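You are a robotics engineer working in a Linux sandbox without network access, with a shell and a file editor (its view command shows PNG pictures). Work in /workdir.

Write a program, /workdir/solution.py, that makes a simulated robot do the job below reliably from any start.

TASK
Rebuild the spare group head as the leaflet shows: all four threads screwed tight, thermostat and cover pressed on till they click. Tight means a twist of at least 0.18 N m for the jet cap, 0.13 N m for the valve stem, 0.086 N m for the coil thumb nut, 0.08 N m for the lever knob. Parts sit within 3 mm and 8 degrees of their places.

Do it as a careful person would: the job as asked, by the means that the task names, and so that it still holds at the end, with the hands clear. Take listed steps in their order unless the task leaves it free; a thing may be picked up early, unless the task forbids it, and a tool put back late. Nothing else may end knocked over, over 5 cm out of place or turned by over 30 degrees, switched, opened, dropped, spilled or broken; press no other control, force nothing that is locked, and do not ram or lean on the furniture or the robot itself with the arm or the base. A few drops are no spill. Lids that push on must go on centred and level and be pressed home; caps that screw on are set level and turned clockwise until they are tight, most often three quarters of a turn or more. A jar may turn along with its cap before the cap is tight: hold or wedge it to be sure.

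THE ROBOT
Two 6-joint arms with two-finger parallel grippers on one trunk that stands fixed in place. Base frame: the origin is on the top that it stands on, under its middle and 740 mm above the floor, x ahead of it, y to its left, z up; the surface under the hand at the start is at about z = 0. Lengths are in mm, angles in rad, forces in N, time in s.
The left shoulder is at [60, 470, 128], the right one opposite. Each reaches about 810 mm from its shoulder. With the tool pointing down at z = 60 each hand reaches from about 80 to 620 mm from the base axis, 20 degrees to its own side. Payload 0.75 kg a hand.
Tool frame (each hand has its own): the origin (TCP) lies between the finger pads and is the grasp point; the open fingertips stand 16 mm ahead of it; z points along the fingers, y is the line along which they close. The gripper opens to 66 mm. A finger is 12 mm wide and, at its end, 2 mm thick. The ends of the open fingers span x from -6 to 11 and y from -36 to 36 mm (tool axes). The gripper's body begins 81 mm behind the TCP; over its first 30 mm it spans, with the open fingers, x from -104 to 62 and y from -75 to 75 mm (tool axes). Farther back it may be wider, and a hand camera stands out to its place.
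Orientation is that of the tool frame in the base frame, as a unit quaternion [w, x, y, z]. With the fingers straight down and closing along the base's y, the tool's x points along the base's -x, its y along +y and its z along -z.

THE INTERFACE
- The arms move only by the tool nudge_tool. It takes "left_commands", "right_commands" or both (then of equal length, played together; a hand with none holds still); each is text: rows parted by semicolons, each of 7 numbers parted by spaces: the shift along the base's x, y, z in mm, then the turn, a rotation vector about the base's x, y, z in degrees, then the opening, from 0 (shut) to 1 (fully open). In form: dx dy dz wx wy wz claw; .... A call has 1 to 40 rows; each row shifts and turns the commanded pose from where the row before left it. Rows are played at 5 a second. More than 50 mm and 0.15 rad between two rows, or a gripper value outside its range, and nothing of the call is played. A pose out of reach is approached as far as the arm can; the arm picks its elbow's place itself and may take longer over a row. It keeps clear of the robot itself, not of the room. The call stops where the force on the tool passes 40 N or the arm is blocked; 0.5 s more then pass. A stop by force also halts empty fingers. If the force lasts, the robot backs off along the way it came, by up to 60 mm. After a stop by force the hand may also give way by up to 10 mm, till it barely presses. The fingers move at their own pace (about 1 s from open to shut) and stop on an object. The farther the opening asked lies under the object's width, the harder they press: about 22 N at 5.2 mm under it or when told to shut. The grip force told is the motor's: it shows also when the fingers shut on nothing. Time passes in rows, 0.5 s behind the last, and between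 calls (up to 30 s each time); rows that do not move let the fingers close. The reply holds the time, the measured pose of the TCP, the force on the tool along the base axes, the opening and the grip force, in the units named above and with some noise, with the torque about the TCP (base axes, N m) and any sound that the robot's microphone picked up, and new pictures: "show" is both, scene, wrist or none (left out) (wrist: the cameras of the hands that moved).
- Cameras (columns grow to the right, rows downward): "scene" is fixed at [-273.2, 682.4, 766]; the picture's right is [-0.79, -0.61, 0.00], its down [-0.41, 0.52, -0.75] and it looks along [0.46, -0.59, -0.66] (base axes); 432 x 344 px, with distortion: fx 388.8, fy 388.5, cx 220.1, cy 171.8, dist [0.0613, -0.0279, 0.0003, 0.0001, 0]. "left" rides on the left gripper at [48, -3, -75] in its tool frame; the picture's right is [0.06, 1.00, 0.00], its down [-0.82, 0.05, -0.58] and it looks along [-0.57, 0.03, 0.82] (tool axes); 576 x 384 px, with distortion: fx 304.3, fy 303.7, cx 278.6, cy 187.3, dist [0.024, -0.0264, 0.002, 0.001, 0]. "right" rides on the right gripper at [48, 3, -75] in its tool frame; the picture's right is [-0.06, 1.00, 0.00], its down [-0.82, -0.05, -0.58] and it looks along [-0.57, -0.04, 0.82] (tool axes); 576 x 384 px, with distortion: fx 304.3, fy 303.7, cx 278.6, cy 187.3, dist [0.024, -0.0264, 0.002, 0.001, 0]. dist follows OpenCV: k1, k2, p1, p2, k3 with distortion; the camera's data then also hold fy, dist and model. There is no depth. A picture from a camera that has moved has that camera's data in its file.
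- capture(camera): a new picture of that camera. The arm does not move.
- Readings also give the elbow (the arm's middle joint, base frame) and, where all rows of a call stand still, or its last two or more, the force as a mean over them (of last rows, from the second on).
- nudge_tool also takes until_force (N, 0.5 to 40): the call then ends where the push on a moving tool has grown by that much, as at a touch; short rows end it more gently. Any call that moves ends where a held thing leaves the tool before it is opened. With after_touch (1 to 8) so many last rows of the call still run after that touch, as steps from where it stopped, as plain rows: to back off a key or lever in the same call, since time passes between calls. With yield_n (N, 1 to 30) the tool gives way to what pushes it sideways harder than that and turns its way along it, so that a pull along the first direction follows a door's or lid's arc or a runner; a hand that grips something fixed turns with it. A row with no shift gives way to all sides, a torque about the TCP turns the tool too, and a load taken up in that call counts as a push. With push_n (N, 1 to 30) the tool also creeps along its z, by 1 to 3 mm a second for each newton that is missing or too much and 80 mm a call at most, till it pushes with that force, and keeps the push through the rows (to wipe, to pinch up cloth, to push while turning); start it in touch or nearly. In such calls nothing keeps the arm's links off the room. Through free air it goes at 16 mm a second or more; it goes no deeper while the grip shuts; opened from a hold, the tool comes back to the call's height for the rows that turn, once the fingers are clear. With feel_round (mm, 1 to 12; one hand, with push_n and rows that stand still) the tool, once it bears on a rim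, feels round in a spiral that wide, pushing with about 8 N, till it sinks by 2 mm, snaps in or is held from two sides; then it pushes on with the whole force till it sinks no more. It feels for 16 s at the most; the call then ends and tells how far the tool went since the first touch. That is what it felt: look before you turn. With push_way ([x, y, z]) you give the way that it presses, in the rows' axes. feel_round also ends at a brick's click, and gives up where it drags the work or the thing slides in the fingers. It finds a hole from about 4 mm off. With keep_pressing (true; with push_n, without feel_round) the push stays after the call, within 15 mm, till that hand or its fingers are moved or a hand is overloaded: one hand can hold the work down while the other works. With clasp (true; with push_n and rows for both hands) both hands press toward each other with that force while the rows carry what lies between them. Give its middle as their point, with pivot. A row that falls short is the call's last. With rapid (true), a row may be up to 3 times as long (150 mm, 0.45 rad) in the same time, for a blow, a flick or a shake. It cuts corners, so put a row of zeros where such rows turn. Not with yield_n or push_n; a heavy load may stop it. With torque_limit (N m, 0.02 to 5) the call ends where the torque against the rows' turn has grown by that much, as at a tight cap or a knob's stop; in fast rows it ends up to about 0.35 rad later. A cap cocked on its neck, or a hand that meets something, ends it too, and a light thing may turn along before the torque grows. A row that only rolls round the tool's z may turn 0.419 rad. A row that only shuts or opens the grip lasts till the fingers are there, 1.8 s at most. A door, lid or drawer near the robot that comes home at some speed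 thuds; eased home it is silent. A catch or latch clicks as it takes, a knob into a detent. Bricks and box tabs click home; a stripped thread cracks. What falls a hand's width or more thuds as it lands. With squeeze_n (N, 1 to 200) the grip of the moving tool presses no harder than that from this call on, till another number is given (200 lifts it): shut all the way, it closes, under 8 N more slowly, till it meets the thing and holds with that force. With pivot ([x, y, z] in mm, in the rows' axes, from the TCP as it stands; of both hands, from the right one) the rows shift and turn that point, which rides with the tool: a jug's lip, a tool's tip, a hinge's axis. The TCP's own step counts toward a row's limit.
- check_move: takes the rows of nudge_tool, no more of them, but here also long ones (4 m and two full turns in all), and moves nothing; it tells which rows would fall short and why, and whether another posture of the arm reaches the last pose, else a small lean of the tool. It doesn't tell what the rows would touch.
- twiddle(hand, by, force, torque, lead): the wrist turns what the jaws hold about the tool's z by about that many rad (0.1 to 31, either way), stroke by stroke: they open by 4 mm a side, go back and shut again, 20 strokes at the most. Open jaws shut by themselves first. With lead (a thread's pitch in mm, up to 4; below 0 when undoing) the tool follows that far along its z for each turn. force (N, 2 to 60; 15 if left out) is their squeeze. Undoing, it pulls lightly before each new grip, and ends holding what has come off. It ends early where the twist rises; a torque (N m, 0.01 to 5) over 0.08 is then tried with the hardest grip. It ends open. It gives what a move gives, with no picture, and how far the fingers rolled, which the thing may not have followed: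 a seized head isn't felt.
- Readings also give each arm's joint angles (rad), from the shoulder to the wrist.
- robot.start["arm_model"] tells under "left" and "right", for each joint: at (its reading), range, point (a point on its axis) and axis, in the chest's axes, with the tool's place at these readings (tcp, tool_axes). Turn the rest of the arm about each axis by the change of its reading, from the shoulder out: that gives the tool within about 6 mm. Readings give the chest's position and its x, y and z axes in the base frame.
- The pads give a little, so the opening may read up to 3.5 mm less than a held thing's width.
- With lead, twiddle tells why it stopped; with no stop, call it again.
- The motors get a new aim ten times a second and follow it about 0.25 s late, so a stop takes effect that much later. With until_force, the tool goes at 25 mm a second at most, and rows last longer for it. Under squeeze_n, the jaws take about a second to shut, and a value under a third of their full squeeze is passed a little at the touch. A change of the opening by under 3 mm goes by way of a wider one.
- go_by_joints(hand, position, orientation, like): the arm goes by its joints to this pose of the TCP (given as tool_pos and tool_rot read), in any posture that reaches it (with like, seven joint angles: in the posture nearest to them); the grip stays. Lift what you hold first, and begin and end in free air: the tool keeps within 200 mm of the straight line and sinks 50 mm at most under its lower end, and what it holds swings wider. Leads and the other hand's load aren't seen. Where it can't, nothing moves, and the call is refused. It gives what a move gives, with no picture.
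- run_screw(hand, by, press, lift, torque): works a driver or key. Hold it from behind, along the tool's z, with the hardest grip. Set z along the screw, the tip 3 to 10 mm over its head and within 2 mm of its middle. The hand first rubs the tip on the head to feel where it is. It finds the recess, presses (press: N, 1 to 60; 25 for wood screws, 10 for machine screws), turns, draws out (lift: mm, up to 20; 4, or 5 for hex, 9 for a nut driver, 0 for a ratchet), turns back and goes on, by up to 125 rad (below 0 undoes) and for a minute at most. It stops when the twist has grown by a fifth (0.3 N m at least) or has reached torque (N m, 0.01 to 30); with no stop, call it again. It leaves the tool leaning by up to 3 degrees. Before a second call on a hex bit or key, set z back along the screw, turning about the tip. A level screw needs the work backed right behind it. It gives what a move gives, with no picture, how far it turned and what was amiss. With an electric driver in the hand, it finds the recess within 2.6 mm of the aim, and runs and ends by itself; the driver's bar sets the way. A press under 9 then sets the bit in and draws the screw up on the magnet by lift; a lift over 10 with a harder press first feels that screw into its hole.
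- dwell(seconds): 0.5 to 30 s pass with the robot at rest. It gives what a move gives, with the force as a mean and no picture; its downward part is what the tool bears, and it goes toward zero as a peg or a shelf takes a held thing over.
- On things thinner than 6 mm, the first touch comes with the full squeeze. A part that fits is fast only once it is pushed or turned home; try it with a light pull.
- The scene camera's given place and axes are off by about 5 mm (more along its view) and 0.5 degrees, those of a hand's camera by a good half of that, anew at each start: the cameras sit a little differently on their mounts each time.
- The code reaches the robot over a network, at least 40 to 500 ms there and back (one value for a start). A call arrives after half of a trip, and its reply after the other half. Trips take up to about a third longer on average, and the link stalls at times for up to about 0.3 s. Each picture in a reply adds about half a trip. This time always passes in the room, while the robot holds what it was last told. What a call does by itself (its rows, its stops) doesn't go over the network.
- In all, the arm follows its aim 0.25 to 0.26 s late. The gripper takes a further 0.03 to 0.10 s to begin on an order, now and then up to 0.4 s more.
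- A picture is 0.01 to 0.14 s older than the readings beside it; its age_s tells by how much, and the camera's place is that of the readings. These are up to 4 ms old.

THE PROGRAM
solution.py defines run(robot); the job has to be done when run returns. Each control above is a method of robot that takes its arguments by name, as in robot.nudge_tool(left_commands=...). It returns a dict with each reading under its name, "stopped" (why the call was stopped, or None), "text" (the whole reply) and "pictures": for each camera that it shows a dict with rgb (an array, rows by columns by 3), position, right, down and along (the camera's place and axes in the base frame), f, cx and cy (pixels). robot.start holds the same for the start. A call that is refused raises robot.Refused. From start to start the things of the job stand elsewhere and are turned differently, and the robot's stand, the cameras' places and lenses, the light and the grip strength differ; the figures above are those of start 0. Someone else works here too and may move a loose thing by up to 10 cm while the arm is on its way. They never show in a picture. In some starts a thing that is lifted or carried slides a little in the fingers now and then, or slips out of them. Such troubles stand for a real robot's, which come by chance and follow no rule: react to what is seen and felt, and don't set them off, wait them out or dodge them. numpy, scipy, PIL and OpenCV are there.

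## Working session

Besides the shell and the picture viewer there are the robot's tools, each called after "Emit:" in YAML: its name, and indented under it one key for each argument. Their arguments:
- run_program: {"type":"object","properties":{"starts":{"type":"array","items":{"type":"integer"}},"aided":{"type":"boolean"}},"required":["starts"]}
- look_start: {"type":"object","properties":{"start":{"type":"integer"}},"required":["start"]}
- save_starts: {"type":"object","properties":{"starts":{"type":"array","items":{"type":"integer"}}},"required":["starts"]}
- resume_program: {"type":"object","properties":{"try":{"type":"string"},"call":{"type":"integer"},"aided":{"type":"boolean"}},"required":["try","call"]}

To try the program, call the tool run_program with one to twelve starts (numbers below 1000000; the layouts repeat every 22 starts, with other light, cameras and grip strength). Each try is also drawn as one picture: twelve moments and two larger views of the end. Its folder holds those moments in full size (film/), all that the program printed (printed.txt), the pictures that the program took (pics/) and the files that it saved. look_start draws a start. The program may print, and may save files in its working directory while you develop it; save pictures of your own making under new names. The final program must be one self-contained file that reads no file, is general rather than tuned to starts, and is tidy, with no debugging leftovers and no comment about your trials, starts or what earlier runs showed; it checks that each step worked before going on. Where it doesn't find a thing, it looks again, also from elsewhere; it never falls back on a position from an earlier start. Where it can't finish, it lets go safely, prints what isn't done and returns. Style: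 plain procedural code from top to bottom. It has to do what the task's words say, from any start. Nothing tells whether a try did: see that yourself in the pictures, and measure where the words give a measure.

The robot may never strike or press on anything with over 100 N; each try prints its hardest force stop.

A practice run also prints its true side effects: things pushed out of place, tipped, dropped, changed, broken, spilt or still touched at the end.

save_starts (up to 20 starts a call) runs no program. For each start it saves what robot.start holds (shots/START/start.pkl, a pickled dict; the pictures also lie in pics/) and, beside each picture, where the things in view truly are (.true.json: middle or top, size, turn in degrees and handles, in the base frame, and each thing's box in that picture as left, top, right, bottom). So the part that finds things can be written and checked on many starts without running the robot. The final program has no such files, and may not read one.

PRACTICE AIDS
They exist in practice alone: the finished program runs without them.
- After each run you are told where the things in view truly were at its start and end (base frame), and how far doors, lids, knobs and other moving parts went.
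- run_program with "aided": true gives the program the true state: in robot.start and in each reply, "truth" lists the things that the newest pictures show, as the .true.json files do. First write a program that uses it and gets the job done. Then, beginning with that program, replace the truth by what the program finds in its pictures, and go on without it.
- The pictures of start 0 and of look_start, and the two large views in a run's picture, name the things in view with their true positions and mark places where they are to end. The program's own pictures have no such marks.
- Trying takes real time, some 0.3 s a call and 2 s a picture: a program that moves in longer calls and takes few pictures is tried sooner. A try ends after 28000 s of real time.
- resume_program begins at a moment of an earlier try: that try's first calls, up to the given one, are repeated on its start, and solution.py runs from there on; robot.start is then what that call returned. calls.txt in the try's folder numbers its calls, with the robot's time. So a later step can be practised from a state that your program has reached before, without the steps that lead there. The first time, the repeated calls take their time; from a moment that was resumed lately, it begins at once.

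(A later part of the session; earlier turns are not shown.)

```bash
cd /workdir && ls && wc -l src/* && cat mk.sh && cat src/dev.py && cat fake.py
```

```text
__pycache__
ba0.py
calls.py
core.py
df2.py
dimfit.py
fake.py
ffit.py
ffit2.py
geo.py
head_fit.pkl
jl.py
kfit.py
kin0.py
lib0.py
lv.sh
mat_fit.pkl
meas.py
mhead.py
mhead2.py
mk.sh
mmat.py
mont.py
pics
plot.py
rep.py
runs
sagfit.py
shots
show.py
solution.py
src
src_017
start0
t1.py
t2.py
t3.py
tr.py
tw.py
v
vis0.py
x1.py
  172 src/a_head.py
  138 src/b_things.py
  123 src/c_filter.py
  176 src/d_vision.py
   86 src/dev.py
  297 src/e_motion.py
  222 src/f_find.py
  355 src/g_job.py
 1569 total
#!/bin/bash
# usage: mk.sh [final]   (dev script is read from stdin)
cd /workdir
cat src/[a-z]_*.py > core.py
if [ "$1" = final ]; then cp core.py solution.py; else cat core.py src/dev.py - > solution.py; fi
python3 -m py_compile solution.py && wc -l core.py


# ======== DEV ONLY
import pickle, time, os, traceback, sys
np.set_printoptions(suppress=True, linewidth=200, precision=2)
DEV = dict(calls=0, n=0, truth={})
def log(*a):
    with open('log.txt', 'a') as f: print(*a, file=f)
def _wrap(name, after):
    f = globals()[name]
    def g(*a, **k):
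        r = f(*a, **k); after(r, *a, **k); return r
    globals()[name] = g
def _call(r, control, **k):
    DEV['calls'] += 1
    t = r.get('truth')
    if t:
        for x in (t['things'] if isinstance(t, dict) else t): DEV['truth'].setdefault(DEV['calls'], []).append(x)
    extra = [l for l in r['text'].split('\n') if not any(l.startswith(p) for p in ('clock', 'left_', 'right_', 'chest', 'left joints', 'right joints', 'stops so far'))]
    if r['stopped'] or control not in ('nudge_tool', 'go_by_joints') or any(l.strip() and 'picture' not in l for l in extra):
        log('   !', DEV['calls'], control, {a: b for a, b in k.items() if 'commands' not in a}, r['stopped'], '|', ' / '.join(l for l in extra if not l.startswith('stopped'))[:700], *([r[k['hand'] + '_tool_pos'], r[k['hand'] + '_grip_width'], r['clock']] if control == 'twiddle' else []))
    with open('calls.pkl', 'ab') as f: pickle.dump((DEV['calls'], control, k, {a: b for a, b in r.items() if a != 'pictures'}, {h: dict(a) for h, a in ARMS.items()}), f)
_wrap('call', _call)
def _mv(tag):
    def after(r, hand, goal, carried=FINGERTIPS, *a, **k):
        e = -miss(hand, goal, carried); rp = STATE['reply']
        log('  %d %s %s t%.0f z%.1f err %5.2f %5.2f %5.2f rot %4.1f %4.1f %4.1f lead %s w%.1f F%s' % (DEV['calls'], hand[0], tag, rp['clock'], goal[2, 3], *e[:3], *e[3:] / DEG, ''.join('+' if x > .6 else '-' if x < -.6 else '0' for x in lead(hand)), rp[hand + '_grip_width'], rp[hand + '_ft_force']))
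    return after
_wrap('steer', _mv('st')); _wrap('travel', _mv('TR'))
def _fing(r, hand, opening, *a, **k): log('  %d fingers %.1f -> %.1f F%.1f' % (DEV['calls'], opening, ARMS[hand]['opening'], STATE['reply'][hand + '_gripper_force']))
_wrap('fingers', _fing)
def _pos(tag):
    def after(r, hand, *a, **k):
        n = DEV.get('part'); rp = STATE['reply']
        log('  %d %s %s %s t%.0f -> %s at' % (DEV['calls'], hand[0], tag, a[0] if np.isscalar(a[0]) else '', rp['clock'], r), in_head(n), 'tilt', (inv(where('head')) @ where(n))[:2, 2] / DEG, ''.join('+' if x > .6 else '-' if x < -.6 else '0' for x in lead(hand)), 'w%.1f F%s' % (rp[hand + '_grip_width'], rp[hand + '_ft_force']))
    return after
_wrap('line_up', _pos('LU')); _wrap('lower', _pos('LO')); _wrap('press', _pos('PR'))
def _roll(r, hand, angle, *a, **k):
    rp = STATE['reply']; n = DEV.get('part'); T = [x for x in (rp.get('truth') or []) if n.split()[-1] in x['name']]
    log('  %d RO %.2f t%.0f -> %s %.3f tw %.2f w%.1f tip' % (DEV['calls'], angle, rp['clock'], r, wrist_angle(hand), twist(hand), rp[hand + '_grip_width']), (inv(home(n, 0)) @ where(hand) @ FINGERTIPS)[:3, 3], 'F', rp[hand + '_ft_force'], *[(x['yaw'], x['tilt'], x['foot_top_z'][0]) for x in T[:1]])
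_wrap('roll', _roll)
_wrap('grasp_for', lambda r, h, n: log('  grasp turn %.0f lean %.0f checks %d' % (heading(r @ DOWN) / DEG, np.arccos(-r[2, 2]) / DEG, DEV.pop('checks', 0))))
def _chk(r, *a): DEV['checks'] = DEV.get('checks', 0) + 1; DEV['calls'] += 0
_wrap('reachable', _chk)
def _fit(q, view, names, *a, **k):
    DEV['n'] += 1; hand = view['hand']
    held = [n for n in names if BODIES[n]['parent'] == hand]
    log(' LOOK %d call %d' % (DEV['n'], DEV['calls']), ' '.join('%s %.2f/%d' % (n.replace(' ', '_'), x, c) for n, (x, c) in q.items() if c > 3 and (x < .5 or n in held or n in ('head', 'mat', DEV.get('part')))), *[difference(BODIES[n]['pose'] @ rise(0), pose(turn=(0, 0, 0)))[:3] for n in held], *[BODIES[n]['pose'][:2, 2] / DEG for n in held])
    n = DEV.get('part')
    if n in BODIES and 'head' in BODIES and DEV['calls'] in DEV['truth']:
        T = DEV['truth'][DEV['calls']]; H = [x for x in T if 'head' in x['name']]
        if H and 'head' in names:
            Hf = pose((*H[0]['centre'][:2], 0), (0, 0, H[0]['yaw'] * DEG)) @ pose((-19, 0, 0)); est = place(inv(where('head')) @ where(n), (0, 0, top_of(n) / 2))
            c = min(T, key=lambda x: norm(place(inv(Hf), x['centre']) - est) + 100 * (n.split()[-1] not in x['name']))
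            if n.split()[-1] in c['name']: log('    truth', c['name'], place(inv(Hf), c['centre']), 'tilt', c['tilt'], 'yaw', c['yaw'], c['foot_top_z'], 'est', est, {a: b for a, b in c.items() if a not in ('name', 'centre', 'size', 'yaw', 'tilt', 'foot_top_z', 'box')})
    with open('look%03d.pkl' % DEV['n'], 'wb') as f:
        pickle.dump(dict(view={a: view[a] for a in ('rgb', 'f', 'fy', 'cx', 'cy', 'dist', 'hand')}, seen={a: view['seen'][a].astype(np.float32) for a in ('spots', 'found')} if 'seen' in view else None, names=names, q=q, part=DEV.get('part'), opening=ARMS[hand]['opening'], poses={m: where(m) for m in BODIES}, parents={m: b['parent'] for m, b in BODIES.items()}, call=DEV['calls']), f)
_wrap('fit', _fit)
def checkpoint(tag):
    log('== %s  call %d  t %.0f' % (tag, DEV['calls'], STATE['reply']['clock']))
    with open('ck%04d.pkl' % DEV['calls'], 'wb') as f: pickle.dump((STATE['cov'], {a: b for a, b in STATE.items() if a not in ('robot', 'reply', 'cov')}, ARMS, BODIES, DEV['calls']), f)
def _mark(name):
    f = globals()[name]
    def g(*a, **k):
        for x in a:
            if isinstance(x, str) and x in PARTS: DEV['part'] = x
        checkpoint(name + ' ' + ' '.join(x for x in a if isinstance(x, str))); return f(*a, **k)
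    globals()[name] = g
for _n in ('pick', 'insert', 'screw', 'release'): _mark(_n)
def resume(robot, path):
    cov, st, arms, bodies, DEV['calls'] = pickle.load(open(path, 'rb'))
    STATE.update(st, robot=robot, reply=robot.start, cov=cov); ARMS.update(arms); BODIES.clear(); BODIES.update(bodies)
    for n, b in BODIES.items():
        if n in PARTS: b['shapes'] = PARTS[n]['shapes']
        if n == 'head': b['shapes'] = HEAD
        if n == 'mat': b['shapes'] = MAT
    take_readings(robot.start)
_run = run
def run(robot):
    try: script(robot)
    except Exception:
        log(traceback.format_exc()); print(traceback.format_exc()[-600:])
    log('END calls', DEV['calls'], 'clock', STATE['reply']['clock'], 'cpu', time.process_time())
def which(robot):
    d = [norm(np.subtract(s['left_tool_pos'] + s['right_tool_pos'], robot.start['left_tool_pos'] + robot.start['right_tool_pos'])) + abs(s['pictures']['scene']['f'] - robot.start['pictures']['scene']['f']) for s in (pickle.load(open('/workdir/shots/%d/start.pkl' % k, 'rb')) for k in range(20))]
    return int(np.argmin(d))
# crude offline robot, only to catch exceptions
import pickle,numpy as np,os,sys
os.makedirs('/tmp/fk',exist_ok=True); src=open('/workdir/solution.py').read(); st=pickle.load(open('/workdir/shots/0/start.pkl','rb')); os.chdir('/tmp/fk'); os.system('rm -f *')
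G={}; exec(src,G)
class R:
    start=st
    def __init__(s): s.r=dict(st); s.q={h:G['joint_angles'](st,h) for h in('left','right')}; s.a=dict(s.q)
    def nudge_tool(s,show=None,**k):
        s.r=dict(s.r)
        for h in s.q:
            if h+'_commands' in k:
                for row in k[h+'_commands'].split(';'):
                    v=np.array(row.split(),float); assert np.linalg.norm(v[:3])<=50 and np.linalg.norm(v[3:6])<24
                    T=G['kinematics'](h,s.q[h])[0]; g=G['pose'](turn=np.radians(v[3:6]))@T; g[:3,3]=T[:3,3]+v[:3]
                    for _ in range(4): T,c=G['kinematics'](h,s.q[h]); s.q[h]=s.q[h]+np.linalg.solve(G['rates_at'](c,T),G['difference'](g,T))
                    re=np.linalg.norm(T[:2,3]-G['SHOULDER'][h][:2]); m=s.q[h]+np.array([0,.07*re-22,5,0,1,0])/1000+np.random.randn(6)*.0007; w=np.array([3.3,5+.03*re,5.5,3.5,4,1.5])/1000; s.a[h]=np.clip(s.a[h],m-w,m+w)
                    s.r['clock']+=.2; s.r[h+'_grip_width']=v[6]*66 or G['PARTS'][G['DEV']['part']]['width']
                T=G['kinematics'](h,s.a[h])[0]; s.r[h+'_tool_pos']=T[:3,3]; s.r[h+'_tool_rot']=np.roll(G['Rotation'].from_matrix(T[:3,:3]).as_quat(),1); s.r[h+'_joint angles']=np.insert(s.a[h],2,0)
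        s.r['stopped']='torque' if 'torque_limit' in k else None; s.r['left_torque']=s.r['right_torque']=[0,0,.4]
        return s.r
    def capture(s,**k): return s.r
    twiddle=dwell=go_by_joints=capture
    def check_move(s,**k): return dict(text='')
G["look"]=lambda *a,**k: {}
G["run"](R())
```

```bash
cd /workdir && cat src/a_head.py src/b_things.py
```

```text
"""Rebuilds the spare group head with two arms and their hand cameras.

Every thing is known by its shape. The outlines are fitted to the pictures, and one Kalman filter
keeps the poses of the things together with the errors of the arms' joints and camera mounts.
Lengths are in mm and angles in rad; a pose is a 4 x 4 matrix.
"""
import copy
import itertools

import cv2
import numpy as np
from numpy.linalg import inv, norm
from scipy.spatial import ConvexHull
from scipy.spatial.transform import Rotation

HANDS = ('left', 'right')
DEG = np.pi / 180
STATE = {}   # the robot, its last reply, the filter's covariance
ARMS = {}    # per hand: joint readings, offsets and commands, the opening, what it holds
BODIES = {}  # per name: shapes, parent, pose in the parent, place in the filter


# ---------------------------------------------------------------- poses

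def skew(v):
    return np.array([[0, -v[2], v[1]], [v[2], 0, -v[0]], [-v[1], v[0], 0.]])


def pose(position=(0, 0, 0), turn=(0, 0, 0)):
    """The pose at a position, turned by a rotation vector."""
    result = np.eye(4)
    result[:3, :3] = cv2.Rodrigues(np.array(turn, float))[0]
    result[:3, 3] = position
    return result


def rise(height):
    return pose((0, 0, height))


def spin(angle):
    return pose(turn=(0, 0, angle))


def difference(goal, start):
    """The shift and the rotation vector, in the outer frame, from one pose to another."""
    turn = Rotation.from_matrix(goal[:3, :3] @ start[:3, :3].T).as_rotvec()
    return np.r_[goal[:3, 3] - start[:3, 3], turn]


def between(start, goal, share):
    step = share * difference(goal, start)
    result = pose(turn=step[3:]) @ start
    result[:3, 3] = start[:3, 3] + step[:3]
    return result


def place(frame, points):
    return np.asarray(points, float) @ frame[:3, :3].T + frame[:3, 3]


def adjoint(frame):
    """Takes a small motion from a frame's own axes to the outer frame."""
    result = np.kron(np.eye(2), frame[:3, :3])
    result[:3, 3:] = skew(frame[:3, 3]) @ frame[:3, :3]
    return result


def heading(frame):
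    return np.arctan2(frame[1, 0], frame[0, 0])


# ---------------------------------------------------------------- shapes

def lathe(profile, x=0., y=0.):
    """A turned shape, from (radius, height) pairs that run from the bottom outward and up."""
    return dict(profile=np.array(profile, float), centre=np.array([x, y, 0.]))


def peg(radius, bottom, top, bevel=0., x=0., y=0.):
    rim = [(radius, top - bevel), (radius - bevel, top)] if bevel else [(radius, top)]
    return lathe([(0, bottom), (radius, bottom), *rim, (0, top)], x, y)


def tube(outer, inner, bottom, top, x=0., y=0.):
    return lathe([(inner, bottom), (outer, bottom), (outer, top), (inner, top), (inner, bottom)], x, y)


def hull(corners):
    """A convex shape with its sharp edges and the two faces beside each."""
    solid = ConvexHull(corners)
    normals = solid.equations[:, :3]
    edges = [(*np.delete(triangle, k), face, other)
             for face, triangle in enumerate(solid.simplices) for k, other in enumerate(solid.neighbors[face])
             if other > face and normals[face] @ normals[other] < .999]
    return dict(corners=solid.points, planes=solid.equations, edges=edges)


def block(*spans):
    return hull(list(itertools.product(*spans)))


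def outline(shape, eye, step):
    """Points on the edges that a shape shows to an eye: rows of point, tangent and weight."""
    rows = [np.zeros((0, 7))]

    def line(start, end, weight):
        length = norm(end - start)
        count = min(60, int(length / step) + 1)
        share = (np.arange(count)[:, None] + .5) / count
        rows.append(np.c_[start + share * (end - start), np.tile([*(end - start) / length, weight], (count, 1))])

    if 'lines' in shape:
        for start, end in shape['lines']:
            line(start, end, 1)
    elif 'planes' in shape:
        front = shape['planes'] @ [*eye, 1] > 0
        for i, j, a, b in shape['edges']:
            if front[a] or front[b]:
                line(shape['corners'][i], shape['corners'][j], .4 if front[a] and front[b] else 1)
    else:
        profile, centre = shape['profile'], shape['centre']
        x, y, z = eye - centre
        reach, bearing = np.hypot(x, y), np.arctan2(y, x)
        run = np.diff(profile, axis=0)
        normal = np.c_[run[:, 1], -run[:, 0]] / norm(run, axis=1)[:, None]
        level = normal[:, 1] * z - (normal * profile[:-1]).sum(1)
        for i in range(0 if (profile[0] == profile[-1]).all() else 1, len(run)):
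            radius, height = profile[i]
            angle = np.linspace(0, 2 * np.pi, int(np.clip(2 * np.pi * radius / step, 8, 150)), endpoint=False)
            a, b = (normal[k, 0] * reach * np.cos(angle - bearing) + level[k] > 0 for k in (i - 1, i))
            convex, sharp = run[i] @ normal[i - 1] < 0, normal[i] @ normal[i - 1] < .75
            weight = np.where(a & b, .4 * sharp, 1. * (a ^ b) * convex)
            cos, sin, zero = np.cos(angle), np.sin(angle), 0 * angle
            rows.append(np.c_[centre + np.c_[radius * cos, radius * sin, zero + height],
                              -sin, cos, zero, weight][weight > 0])
        for i in np.flatnonzero((abs(level) < abs(normal[:, 0]) * reach) & (norm(run, axis=1) > .7 * step)):
            for angle in bearing + np.array([-1, 1]) * np.arccos(-level[i] / normal[i, 0] / reach):
                line(*(centre + [r * np.cos(angle), r * np.sin(angle), h] for r, h in profile[i:i + 2]), 1)
    return np.vstack(rows)


def hides(shape, eye, points, slack=.8):
    """Which of the points a shape hides from an eye."""
    result = np.zeros(len(points), bool)
    length = norm(eye - points, axis=1)
    way = (eye - points) / length[:, None]
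    if 'planes' in shape:
        rate = way @ shape['planes'][:, :3].T
        reach = -(points @ shape['planes'][:, :3].T + shape['planes'][:, 3] + .03) / (rate + 1e-12)
        enter, leave = np.where(rate < 0, reach, slack).max(1), np.where(rate >= 0, reach, np.inf).min(1)
        return enter.clip(slack) < np.minimum(leave, length)
    if 'profile' in shape:
        profile, start = shape['profile'], points - shape['centre']
        flat, mixed = (way[:, :2] ** 2).sum(1), (start[:, :2] * way[:, :2]).sum(1)
        closest = (-mixed / (flat + 1e-12)).clip(0, length)
        near = norm(start[:, :2] + closest[:, None] * way[:, :2], axis=1) < profile[:, 0].max() + .1
        start, way, length = start[near], way[near], length[near, None]
        (r0, z0), (dr, dz) = profile[:-1].T, np.diff(profile, axis=0).T
        u, v = r0 * dz + dr * (start[:, 2:] - z0), dr * way[:, 2:]
        a = dz ** 2 * flat[near, None] - v * v + 1e-12
        b = dz ** 2 * mixed[near, None] - u * v
        square = np.where(dz == 0, 0, b * b - a * (dz ** 2 * (start[:, :2] ** 2).sum(1)[:, None] - u * u))
        for sign in (-1, 1):
            t = (sign * np.sqrt(square.clip(0)) - b) / a
            r = np.hypot(start[:, :1] + t * way[:, :1], start[:, 1:2] + t * way[:, 1:2]) - r0
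            share = (r * dr + (start[:, 2:] + t * way[:, 2:] - z0) * dz) / (dr * dr + dz * dz)
            result[near] |= ((square >= 0) & (t > slack) & (t < length) & (abs(share - .5) <= .5)
                             & (abs(r - share * dr) < .05)).any(1)
    return result


# ---------------------------------------------------------------- the things of the job

# The head's frame: origin on the table under the middle of the brass disc, x toward the lever.
JET, VALVE, LEVER = (29.2, 0), (-25.8, 0), (101.2, 0)
HEATER_1, HEATER_2, PROBE, SWITCH = (15.9, 37.9), (-15.9, 37.9), (-15.7, -38), (16, -38)
DISC_TOP = 62.
HEAD = [block((-78, 116), (-71.8, 71.8), (7.7, 7.9)),
        lathe([(0, 30), (58.4, 30), (58.4, 49.7), (54.9, 49.7), (54.9, 60.5), (53.4, 62), (0, 62)]),
        tube(7.8, 5.7, 62, 83.9, *HEATER_1), tube(7.8, 5.7, 62, 83.9, *HEATER_2),
        tube(8.7, 4.4, 62, 73.8, *JET), tube(8.75, 6.45, 62, 73.8, *VALVE),
        tube(6.35, 4, 62, 83.9, *PROBE), tube(10.7, 8.7, 62, 66.9, *SWITCH),
        lathe([(0, 45), (3.8, 45), (3.8, 87.3), (7, 87.3), (7, 89.3), (4, 89.3), (4, 98.4), (3, 99.4), (0, 99.4)],
              *LEVER)]

# The mat's frame: origin on the table under the mat's middle, x along its short side.
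MAT_TOP = 8.
SEAL = [tube(12.75, 9.6, 0, 4)]
HEATER = [peg(5, 0, 21), peg(6.95, 21, 37)]
HEXAGON = [(radius * np.sin(a), radius * np.cos(a), z)
           for a in np.arange(6) * np.pi / 3 for radius, z in ((6, 11), (6, 20.5))]


def part(shapes, slot, socket, mouth, seat, width, grip, **more):
    """slot: its place on the mat. mouth, seat: its foot's height in the head as it meets its socket, and at home.
    width, grip: how wide it is where the fingertips take it, and how far that is above its foot."""
    return dict(shapes=shapes, slot=slot, socket=socket, mouth=mouth, seat=seat, width=width, grip=grip, **more)


PARTS = {
    'jet seal': part(SEAL, (26, -126, 15), JET, 74, 62, 25, 0),
    'valve seal': part(SEAL, (78, -126, 15), VALVE, 74, 62, 25, 0),
    'jet': part([peg(4, 0, 11), hull(HEXAGON), tube(.9, .8, 20.6, 21)], (-26, -126, 8), JET, 74, 63, 11, 13,
                flats=(30, 60)),
    'strainer': part([peg(8, 0, 16, 1)], (-78, -126, 8), JET, 84, 74, 16, 5),
    'jet cap': part([peg(13.3, 0, 30, 1.7)], (-78, -70, 8), JET, 90, 66, 26.6, 14, tight=.18, start=70),
    'plunger': part([peg(5.75, 0, 25), peg(2.55, 25, 32.5)], (-26, -70, 8), VALVE, 74, 62, 11.5, 15),
    'spring': part([tube(4.8, 3.7, 0, 13.2)], (26, -70, 8), VALVE, 95, 88, 9.6, 4),
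    'valve stem': part([lathe([(0, 0), (13.25, 0), (13.25, 13.6), (8.2, 13.6), (8.2, 43.6), (3.85, 43.6),
                               (3.85, 58.8), (3.1, 59.5), (0, 59.5)])], (78, -70, 8), VALVE, 102, 66, 26.5, 4,
                       tight=.13, start=70),
    'first heater': part(HEATER, (-26, -14, 8), HEATER_1, 84, 63, 14, 24),
    'second heater': part(HEATER, (-78, -14, 8), HEATER_2, 84, 63, 14, 24),
    'thermostat': part([peg(7.85, 0, 20.3, 1.6)], (78, -14, 8), SWITCH, 67, 62, 15.8, 9, click=True),
    'probe': part([peg(3.3, 0, 21), peg(6.35, 21, 37.8)], (26, -14, 8), PROBE, 84, 63, 12.7, 24),
    'coil': part([block((-14.8, 14.8), (-14.8, 14.8), (0, 31.6)), lathe([(9.9, 31.7), (8.9, 31.7), (8.9, 31.3)])],
                 (-68, 52, 8), VALVE, 110, 80, 30, 20, flats=(0, 90), over=140),
    'washer': part([tube(10.45, 5, 0, 4)], (-5, 52, 15), VALVE, 126, 112, 21, 0),
    'thumb nut': part([tube(10.55, 4.6, 0, 10.5)], (55, 52, 8), VALVE, 126, 116, 21, 3, tight=.086, start=123),
    'jacket': part([tube(57.8, 56.3, 0, 80)], None, (0, 0), 62, 50, 2, 62, hand='right', rim=57, over=140),
    'lever knob': part([lathe([(0, 0), (10.55, 0), (10.6, 10.4), (12.65, 28.5), (11.7, 33.8), (6, 38), (0, 38)])],
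                       (55, 122, 8), LEVER, 99, 89, 24.5, 20, tight=.08, start=96, driver='right'),
    'cover': part([lathe([(0, 0), (60, 0), (60.3, 17.5), (58, 19.8), (14.4, 19.8), (14.4, 32.5), (12.9, 34), (0, 34)])],
                  None, (0, 0), 130, 118, 29, 22, click=True, hand='right'),
}


def stand(radius, pin, name):
    return lathe([(0, 8), (radius, 8), (radius, 14.9), (pin, 14.9), (pin, 18.3), (0, 18.3)], *PARTS[name]['slot'][:2])


def cup(outer, inner, top, name):
    return tube(outer, inner, MAT_TOP, top, *PARTS[name]['slot'][:2])


MAT = [block((-104, 103.7), (-158.5, 160.2), (7.7, 7.9)),
       stand(10.7, 8.5, 'jet seal'), stand(10.7, 8.5, 'valve seal'), stand(6.9, 2.9, 'washer'),
       cup(7.8, 5, 19, 'jet'), cup(9.65, 6.9, 14.9, 'plunger'), cup(6.9, 4, 21.5, 'probe'),
       cup(8.9, 6, 21.5, 'first heater'), cup(8.9, 6, 21.5, 'second heater')]

# ---------------------------------------------------------------- the robot

SHOULDER = dict(left=np.array([60, 470, 128.]), right=np.array([60, -470, 128.]))
LINKS = np.array([(0, 0, 0), (0, 0, 0), (59.5, 0, 300), (0, 0, 200), (0, 0, 100), (0, 0, 199.85)])
PITCHING = np.array([0, 1, 1, 0, 1, 0], bool)
CLOCKWISE = dict(left=-1., right=1.)  # the sense of the other joints, about the tool's z
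TIP = 16.                           # the fingertips' place along the tool's z
FULL_OPENING = 66.
DOWN = pose(turn=(0, np.pi, 0))     # fingers down, the camera looking along +x
FINGER = [(8.22, 1.58, TIP), (8.22, 0, TIP), (-1.67, 0, TIP), (-1.67, 1.58, TIP),
          (21.4, 30.2, -50), (21.4, 6.6, -50), (-25.8, 6.6, -50), (-25.8, 30.2, -50)]
KNUCKLE = list(itertools.product((-30, 26), (5, 50), (-80, -39)))
GRIPPER = block((-104, 62), (-75, 75), (-200, -81))


def both_fingers(points, opening):
    return [(np.array(points, float) + (0, opening / 2, 0)) * (1, side, 1) for side in (-1, 1)]


def finger_solids(opening):
    padded = [np.add(corner, margin) for corner in FINGER for margin in itertools.product((-.6, .6), repeat=3)]
    return [hull(points) for piece in (padded, KNUCKLE) for points in both_fingers(piece, opening)]


def finger_edges(opening):
    return [dict(lines=[(p[0], .6 * p[0] + .4 * p[4]), (p[1], p[2]), (p[2], .5 * p[2] + .5 * p[6])])
            for p in both_fingers(FINGER, opening)]


def kinematics(hand, angles):
    """The tool's pose at these joint angles, and each joint's motion as a column (shift at the origin, turn)."""
    frame, columns = pose(SHOULDER[hand]), []
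    for link, angle, pitching in zip(LINKS, angles, PITCHING):
        axis = np.array([0, 1., 0] if pitching else [0, 0, CLOCKWISE[hand]])
        frame = frame @ pose(link, axis * angle)
        axis = frame[:3, :3] @ axis
        columns.append([*skew(frame[:3, 3]) @ axis, *axis])
    return frame, np.array(columns).T


def posture(hand, tool):
    """The joint angles for a tool pose, with the elbow up and the wrist bent down."""
    x, y, z = place(tool, -LINKS[5]) - SHOULDER[hand]
    upper, fore, kink = norm(LINKS[2]), LINKS[3, 2] + LINKS[4, 2], np.arctan2(LINKS[2, 0], LINKS[2, 2])
    bend = np.arccos(np.clip((x * x + y * y + z * z - upper ** 2 - fore ** 2) / (2 * upper * fore), -1, 1))
    waist = np.arctan2(y, x)
    shoulder = np.arctan2(np.hypot(x, y), z) - np.arctan2(fore * np.sin(bend), upper + fore * np.cos(bend)) - kink
    wrist = (inv(spin(waist) @ pose(turn=(0, shoulder + bend + kink, 0))) @ tool)[:3, :3]
    twist, pitch, turn = np.arctan2(wrist[1, 2], wrist[0, 2]), np.arccos(wrist[2, 2]), np.arctan2(wrist[2, 1], -wrist[2, 0])
    return np.array([waist, shoulder, bend + kink, twist, pitch, turn]) * np.where(PITCHING, 1, CLOCKWISE[hand])


def rates_at(columns, frame):
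    """How each joint shifts and turns a frame that rides with the tool."""
    return adjoint(pose(-frame[:3, 3])) @ columns


def joint_angles(reply, hand):
    """The six joint readings, sharpened by the reading of the tool's pose."""
    angles = np.delete(np.array(reply[hand + '_joint angles'], float), 2)
    w, x, y, z = reply[hand + '_tool_rot']
    told = pose(reply[hand + '_tool_pos'], Rotation.from_quat([x, y, z, w]).as_rotvec())
    tool, columns = kinematics(hand, angles)
    weight = 1 / np.array([.12, .12, .12, .0008, .0008, .0008])
    rates = rates_at(columns, tool) * weight[:, None]
    return angles + np.linalg.solve(rates.T @ rates + np.eye(6) / .0007 ** 2,
                                    rates.T @ (weight * difference(told, tool)))
```

```bash
cd /workdir && cat src/c_filter.py src/d_vision.py
```

```text
# ---------------------------------------------------------------- the filter

WOBBLE = np.array([.3, .3, .3, .12 * DEG, .12 * DEG, .12 * DEG])  # what fixed joint offsets leave unexplained


def spread(across, up, tilt, turn):
    """Standard deviations of a pose, the angles given in degrees."""
    return np.array([across, across, up, tilt * DEG, tilt * DEG, turn * DEG])


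def add_unknowns(deviations):
    count = len(STATE['cov'])
    STATE['cov'] = np.pad(STATE['cov'], (0, 6))
    STATE['cov'][count:, count:] = np.diag(np.square(deviations))
    return slice(count, count + 6)


def add_body(name, shapes, parent, frame, deviations):
    BODIES[name] = dict(shapes=shapes, parent=parent, pose=frame, at=add_unknowns(deviations))


def where(name):
    """A body's pose in the base frame."""
    if name is None:
        return np.eye(4)
    if name in HANDS:
        return kinematics(name, ARMS[name]['angles'] + ARMS[name]['offsets'])[0] @ BODIES[name]['pose']
    return where(BODIES[name]['parent']) @ BODIES[name]['pose']


def dependence(name):
    """How the filter's unknowns move a body in the base frame."""
    if name is None:
        return np.zeros((6, len(STATE['cov'])))
    result = dependence(BODIES[name]['parent'])
    result[:, BODIES[name]['at']] += adjoint(where(name))
    if name in HANDS:
        result[:, ARMS[name]['at']] += kinematics(name, ARMS[name]['angles'] + ARMS[name]['offsets'])[1]
    return result


def relative(name, other):
    """How the filter's unknowns move a body against another, in the first one's axes."""
    return adjoint(inv(where(name))) @ (dependence(name) - dependence(other))


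def correct(change):
    for body in BODIES.values():
        body['pose'] = body['pose'] @ pose(*change[body['at']].reshape(2, 3))
    for arm in ARMS.values():
        arm['offsets'] = arm['offsets'] + change[arm['at']]


def attach(name, parent):
    """Lets a body ride with another parent from now on."""
    mapping = np.eye(len(STATE['cov']))
    mapping[BODIES[name]['at']] = relative(name, parent)
    STATE['cov'] = mapping @ STATE['cov'] @ mapping.T
    BODIES[name].update(pose=inv(where(parent)) @ where(name), parent=parent)


def put(name, parent, frame, deviations):
    """Starts a body's estimate afresh."""
    at = BODIES[name]['at']
    STATE['cov'][at, :] = STATE['cov'][:, at] = 0
    STATE['cov'][at, at] = np.diag(np.square(deviations))
    BODIES[name].update(pose=frame, parent=parent)


def loosen(name, deviations, about=np.eye(4)):
    """Admits that a body may have moved; the deviations hold in a frame given in the body's own."""
    at, root = BODIES[name]['at'], adjoint(about) * deviations
    STATE['cov'][at, at] += root @ root.T


def measure(rows, errors, deviations):
    cov = STATE['cov']
    gain = cov @ rows.T @ inv(rows @ cov @ rows.T + np.diag(np.square(deviations)))
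    STATE['cov'] = cov - gain @ rows @ cov
    correct(gain @ errors)


def snapshot():
    return (STATE['cov'].copy(), {name: copy.copy(body) for name, body in BODIES.items()},
            {hand: arm['offsets'] for hand, arm in ARMS.items()})


def restore(saved):
    STATE['cov'] = saved[0].copy()
    for name, body in saved[1].items():
        BODIES[name].update(body)
    for hand, offsets in saved[2].items():
        ARMS[hand]['offsets'] = offsets


def take_readings(reply):
    STATE['reply'] = reply
    for hand, arm in ARMS.items():
        angles = joint_angles(reply, hand)
        kept = np.exp(-abs(angles - arm['angles']).sum() / .6)
        at = BODIES[hand]['at']
        STATE['cov'][at, :] *= kept
        STATE['cov'][:, at] *= kept
        loosen(hand, WOBBLE * np.sqrt(1 - kept ** 2))
        BODIES[hand]['pose'] = between(np.eye(4), BODIES[hand]['pose'], kept)
        arm.update(angles=angles, opening=reply[hand + '_grip_width'])


def begin(robot):
    STATE.update(robot=robot, reply=robot.start, heard=[], clicked=set(), strayed=set(),
                 cov=np.zeros((0, 0)), random=np.random.default_rng(0))
    BODIES.clear()
    for hand, side in zip(HANDS, (1, -1)):
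        angles = joint_angles(robot.start, hand)
        ARMS[hand] = dict(angles=angles, command=angles, adrift=False, sag=np.zeros(6), offsets=np.zeros(6), claw=1.,
                          at=add_unknowns(np.full(6, 2 * DEG)), opening=robot.start[hand + '_grip_width'])
        add_body(hand, [], None, np.eye(4), WOBBLE)
        right, along = np.array([.0598 * side, .99821, 0]), np.array([-.5736, .03436 * side, .81841])
        mount = pose((47.6, -2.8 * side, -75.6))
        mount[:3, :3] = np.c_[right, np.cross(along, right), along]
        add_body(hand + ' camera', [], hand, mount, spread(2, 3.5, .25, .25))


# ---------------------------------------------------------------- seeing

DIRECTIONS = 8      # edge directions told apart in a search
OPPONENT = np.array([(.33, .5, .3), (.4, -.5, .3), (.27, 0, -.6)], np.float32)  # brightness and two colour contrasts


def make_view(hand, picture):
    image = cv2.GaussianBlur(picture['rgb'].astype(np.float32) @ OPPONENT, (0, 0), .6)
    hands = {side: finger_solids(ARMS[side]['opening']) + [GRIPPER] * (side != hand) for side in HANDS}
    return dict(picture, hand=hand, camera=hand + ' camera', hands=hands, maps={},
                slopes=(cv2.Scharr(image, -1, 1, 0) / 32, cv2.Scharr(image, -1, 0, 1) / 32))


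def pixels(view, points):
    """Where points in the camera's frame show in the picture."""
    depth = points[..., 2].clip(1)
    x, y = points[..., 0] / depth, points[..., 1] / depth
    k1, k2, p1, p2 = (float(k) for k in view['dist'][:4])
    square = np.minimum(x * x + y * y, 2)
    scale = 1 + square * (k1 + k2 * square)
    return np.stack([view['f'] * (x * scale + 2 * p1 * x * y + p2 * (square + 2 * x * x)) + view['cx'],
                     view['fy'] * (y * scale + 2 * p2 * x * y + p1 * (square + 2 * y * y)) + view['cy']], -1)


def in_picture(view, spots, margin):
    return ((spots > margin) & (spots < np.array(view['rgb'].shape[1::-1]) - 1 - margin)).all(-1)


def visible_edges(view, names, spacing=3.):
    """The outline points of these bodies that the camera should see, as arrays over the points."""
    camera = where(view['camera'])
    eye, to_camera = camera[:3, 3], inv(camera)
    rows = [np.zeros((0, 9))]
    for index, name in enumerate(names):
        frame = where(name)
        step = spacing * max(90, norm(frame[:3, 3] - eye)) / view['f']
        for shape in BODIES[name]['shapes']:
            found = outline(shape, place(inv(frame), eye), step)
            rows.append(np.c_[place(frame, found[:, :3]), found[:, 3:6] @ frame[:3, :3].T, found[:, 6],
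                              np.tile([index, len(rows)], (len(found), 1))])
    rows = np.vstack(rows)
    inside = place(to_camera, rows[:, :3])
    rows = rows[(inside[:, 2] > 30) & in_picture(view, pixels(view, inside), 4)]
    for name in [name for name, body in BODIES.items() if body['shapes'] or name in HANDS]:
        to_body = inv(where(name))
        for shape in BODIES[name]['shapes'] or view['hands'][name]:
            rows = rows[~hides(shape, place(to_body, eye), place(to_body, rows[:, :3]))]
    points = rows[:, :3]
    spots = pixels(view, place(to_camera, points))
    rates = np.stack([pixels(view, place(to_camera, points + step)) - spots for step in .01 * np.eye(3)], -1) / .01
    along = np.einsum('nij,nj->ni', rates, rows[:, 3:6])
    normals = np.c_[-along[:, 1], along[:, 0]] / (norm(along, axis=1)[:, None] + 1e-9)
    return dict(points=points, spots=spots, normals=normals, rates=rates, weight=rows[:, 6],
                body=rows[:, 7].astype(int), shape=rows[:, 8].astype(int))


def edges_across(view, spots, normals, reach):
    """The edges of the picture along each normal: their distances, and their strengths from 0 to 1."""
    distance = np.arange(-reach - .5, reach + .6, .5)
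    path = spots[:, None] + distance[:, None] * normals[:, None]
    nx, ny = normals[:, None, :1], normals[:, None, 1:]
    beside = np.concatenate([-ny, nx], -1)
    dx, dy = (sum(cv2.remap(slope, (path + k * beside).astype(np.float32), None, cv2.INTER_CUBIC,
                            borderMode=cv2.BORDER_REPLICATE) for k in (-1, 0, 1)) / 3 for slope in view['slopes'])
    across, along = norm(dx * nx + dy * ny, axis=2), norm(dy * nx - dx * ny, axis=2)
    before, here, after = across[:, :-2], across[:, 1:-1], across[:, 2:]
    peak = (here > before) & (here >= after)
    power = (here - 1.5 * along[:, 1:-1]).clip(0) ** 2
    return (distance[1:-1] + peak * .25 * (after - before) / np.maximum(2 * here - before - after, 1e-6),
            peak * power / (power + 9))


def edge_maps(view, blur):
    """Per direction, how strongly each pixel lies on an edge of that direction rather than in clutter."""
    maps = view['maps']
    if not maps:
        dx, dy = view['slopes']
        xx, xy, yy = (np.einsum('ijk,ijk->ij', a, b) for a, b in ((dx, dx), (dx, dy), (dy, dy)))
        across = [np.sqrt(abs(float(np.cos(a)) ** 2 * xx + float(np.sin(2 * a)) * xy + float(np.sin(a)) ** 2 * yy))
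                  for a in np.arange(DIRECTIONS) * np.pi / DIRECTIONS]
        power = (np.array(across) - 2 * np.roll(across, DIRECTIONS // 2, axis=0)).clip(0) ** 2
        strength = power / (power + 12)
        maps[0] = strength - strength.mean(0)
    if blur not in maps:
        maps[blur] = np.array([cv2.GaussianBlur(layer, (0, 0), blur) for layer in maps[0]]) * np.hypot(1, blur / 1.5)
    return maps[blur]


def search(view, name, members):
    """The correction under which a body's outline, and that of its members, best lies on edges of the picture.

    Poses are drawn from what the filter allows; the best are kept and varied on ever sharper edges."""
    random, rows, frame = STATE['random'], relative(name, view['camera']), where(name)
    cov = rows @ STATE['cov'] @ rows.T + 1e-12 * np.eye(6)
    seen = visible_edges(view, members)
    if len(seen['weight']) < 8:
        return np.zeros(len(STATE['cov']))
    picks = random.permutation(len(seen['weight']))[:250]
    points, weight = place(inv(frame), seen['points'][picks]), seen['weight'][picks]
    rates = seen['rates'][picks] @ frame[:3, :3]
    rates = np.concatenate([rates, np.cross(points[:, None], rates)], -1).reshape(-1, 6)
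    sight = rates.T @ rates / len(points)
    sizes = np.sqrt(np.linalg.eigvals(cov @ sight).real.clip(0))
    if sizes.max() < 2:
        return np.zeros(len(STATE['cov']))
    normals = seen['normals'][picks]
    direction = np.arctan2(normals[:, 1], normals[:, 0])
    to_camera = inv(where(view['camera'])) @ frame
    blurs = [blur for blur in (6, 6, 3, 3) if blur < sizes.max()] + [1.5, 1.5]
    count = int(np.clip(40 * np.prod(np.maximum(1, sizes / blurs[0])), 300, 8000))
    poses = 1.3 * random.standard_normal((count, 6)) @ np.linalg.cholesky(cov).T
    for blur in blurs:
        turns = to_camera[:3, :3] @ Rotation.from_rotvec(poses[:, 3:]).as_matrix()
        moved = (points @ turns.transpose(0, 2, 1) + place(to_camera, poses[:, :3])[:, None]).astype(np.float32)
        spots = pixels(view, moved)
        inside = in_picture(view, spots, 0)
        spots = np.where(inside[..., None], spots + .5, 0).astype(int)
        turned = direction + (poses[:, 3:] @ to_camera[2, :3])[:, None]
        layer = np.rint(turned * DIRECTIONS / np.pi).astype(int) % DIRECTIONS
        score = (edge_maps(view, blur)[layer, spots[..., 1], spots[..., 0]] * inside) @ weight / weight.sum()
        best = poses[np.argsort(.003 * ((poses @ inv(cov)) * poses).sum(1) - score)[:40]]
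        jitter = np.linalg.cholesky(inv(4 * inv(cov) + 6 * sight / blur ** 2))
        poses = np.r_[best, np.repeat(best, 10, axis=0) + random.standard_normal((400, 6)) @ jitter.T]
    return STATE['cov'] @ rows.T @ inv(cov) @ best[0]


def fit(view, names, searches=()):
    """Updates the filter with the outlines of these bodies.

    Returns for each how well its edges were found (0 to 1) and how many points of it were in view."""
    cov, total = STATE['cov'], np.zeros(len(STATE['cov']))
    for name in searches:
        change = search(view, name, [n for n in names if name in (n, BODIES[n]['parent'])])
        correct(change)
        total += change
    for widths in ((3, 2.5, 2, 1.5), (1.5, 1.2, 1, 1)):
        seen = visible_edges(view, names)
        if not len(seen['weight']):
            return {name: (0., 0) for name in names}
        distance, strength = edges_across(view, seen['spots'], seen['normals'], int(2.5 * widths[0] + 1))
        push = np.einsum('ni,nij->nj', seen['normals'], seen['rates'])
        push = np.c_[push, np.cross(seen['points'], push)]
        rates, camera = np.zeros((len(push), len(cov))), dependence(view['camera'])
        for index in np.unique(seen['body']):
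            own = seen['body'] == index
            rates[own] = push[own] @ (dependence(names[index]) - camera)
        shared = .015 * np.bincount(seen['shape'])[seen['shape']]   # the points of one shape err together
        change = np.zeros(len(cov))
        for width in widths:
            belief = strength * np.exp(-.5 * ((distance - (rates @ change)[:, None]) / width) ** 2)
            support = belief.sum(1)
            weight = seen['weight'] * support / (support + .25) / ((.5 * width) ** 2 + shared)
            shrink = np.eye(len(cov)) + cov @ (rates.T * weight) @ rates
            wanted = (belief * distance).sum(1) / (support + 1e-9)
            change = np.linalg.solve(shrink, cov @ (rates.T @ (weight * wanted)) - total)
        correct(change)
        total += change
        if abs(rates @ change).max() < .3:
            break
    cov = np.linalg.solve(shrink, cov)
    STATE['cov'] = (cov + cov.T) / 2
    view['seen'] = dict(seen, found=belief.max(1), spots=seen['spots'] + seen['normals'] * (rates @ change)[:, None])
    amount = np.bincount(seen['body'], seen['weight'], len(names))
    found = np.bincount(seen['body'], seen['weight'] * belief.max(1), len(names))
    return {name: (found[i] / (amount[i] + 1e-9), amount[i]) for i, name in enumerate(names)}


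def calibrate_mount(hand):
    """Finds how the camera sits on its hand from the outline of the open fingers."""
    view = make_view(hand, STATE['reply']['pictures'][hand])
    BODIES[hand]['shapes'] = finger_edges(ARMS[hand]['opening'])
    quality = fit(view, [hand], [hand])[hand][0]
    BODIES[hand]['shapes'] = []
    return quality > .6
```

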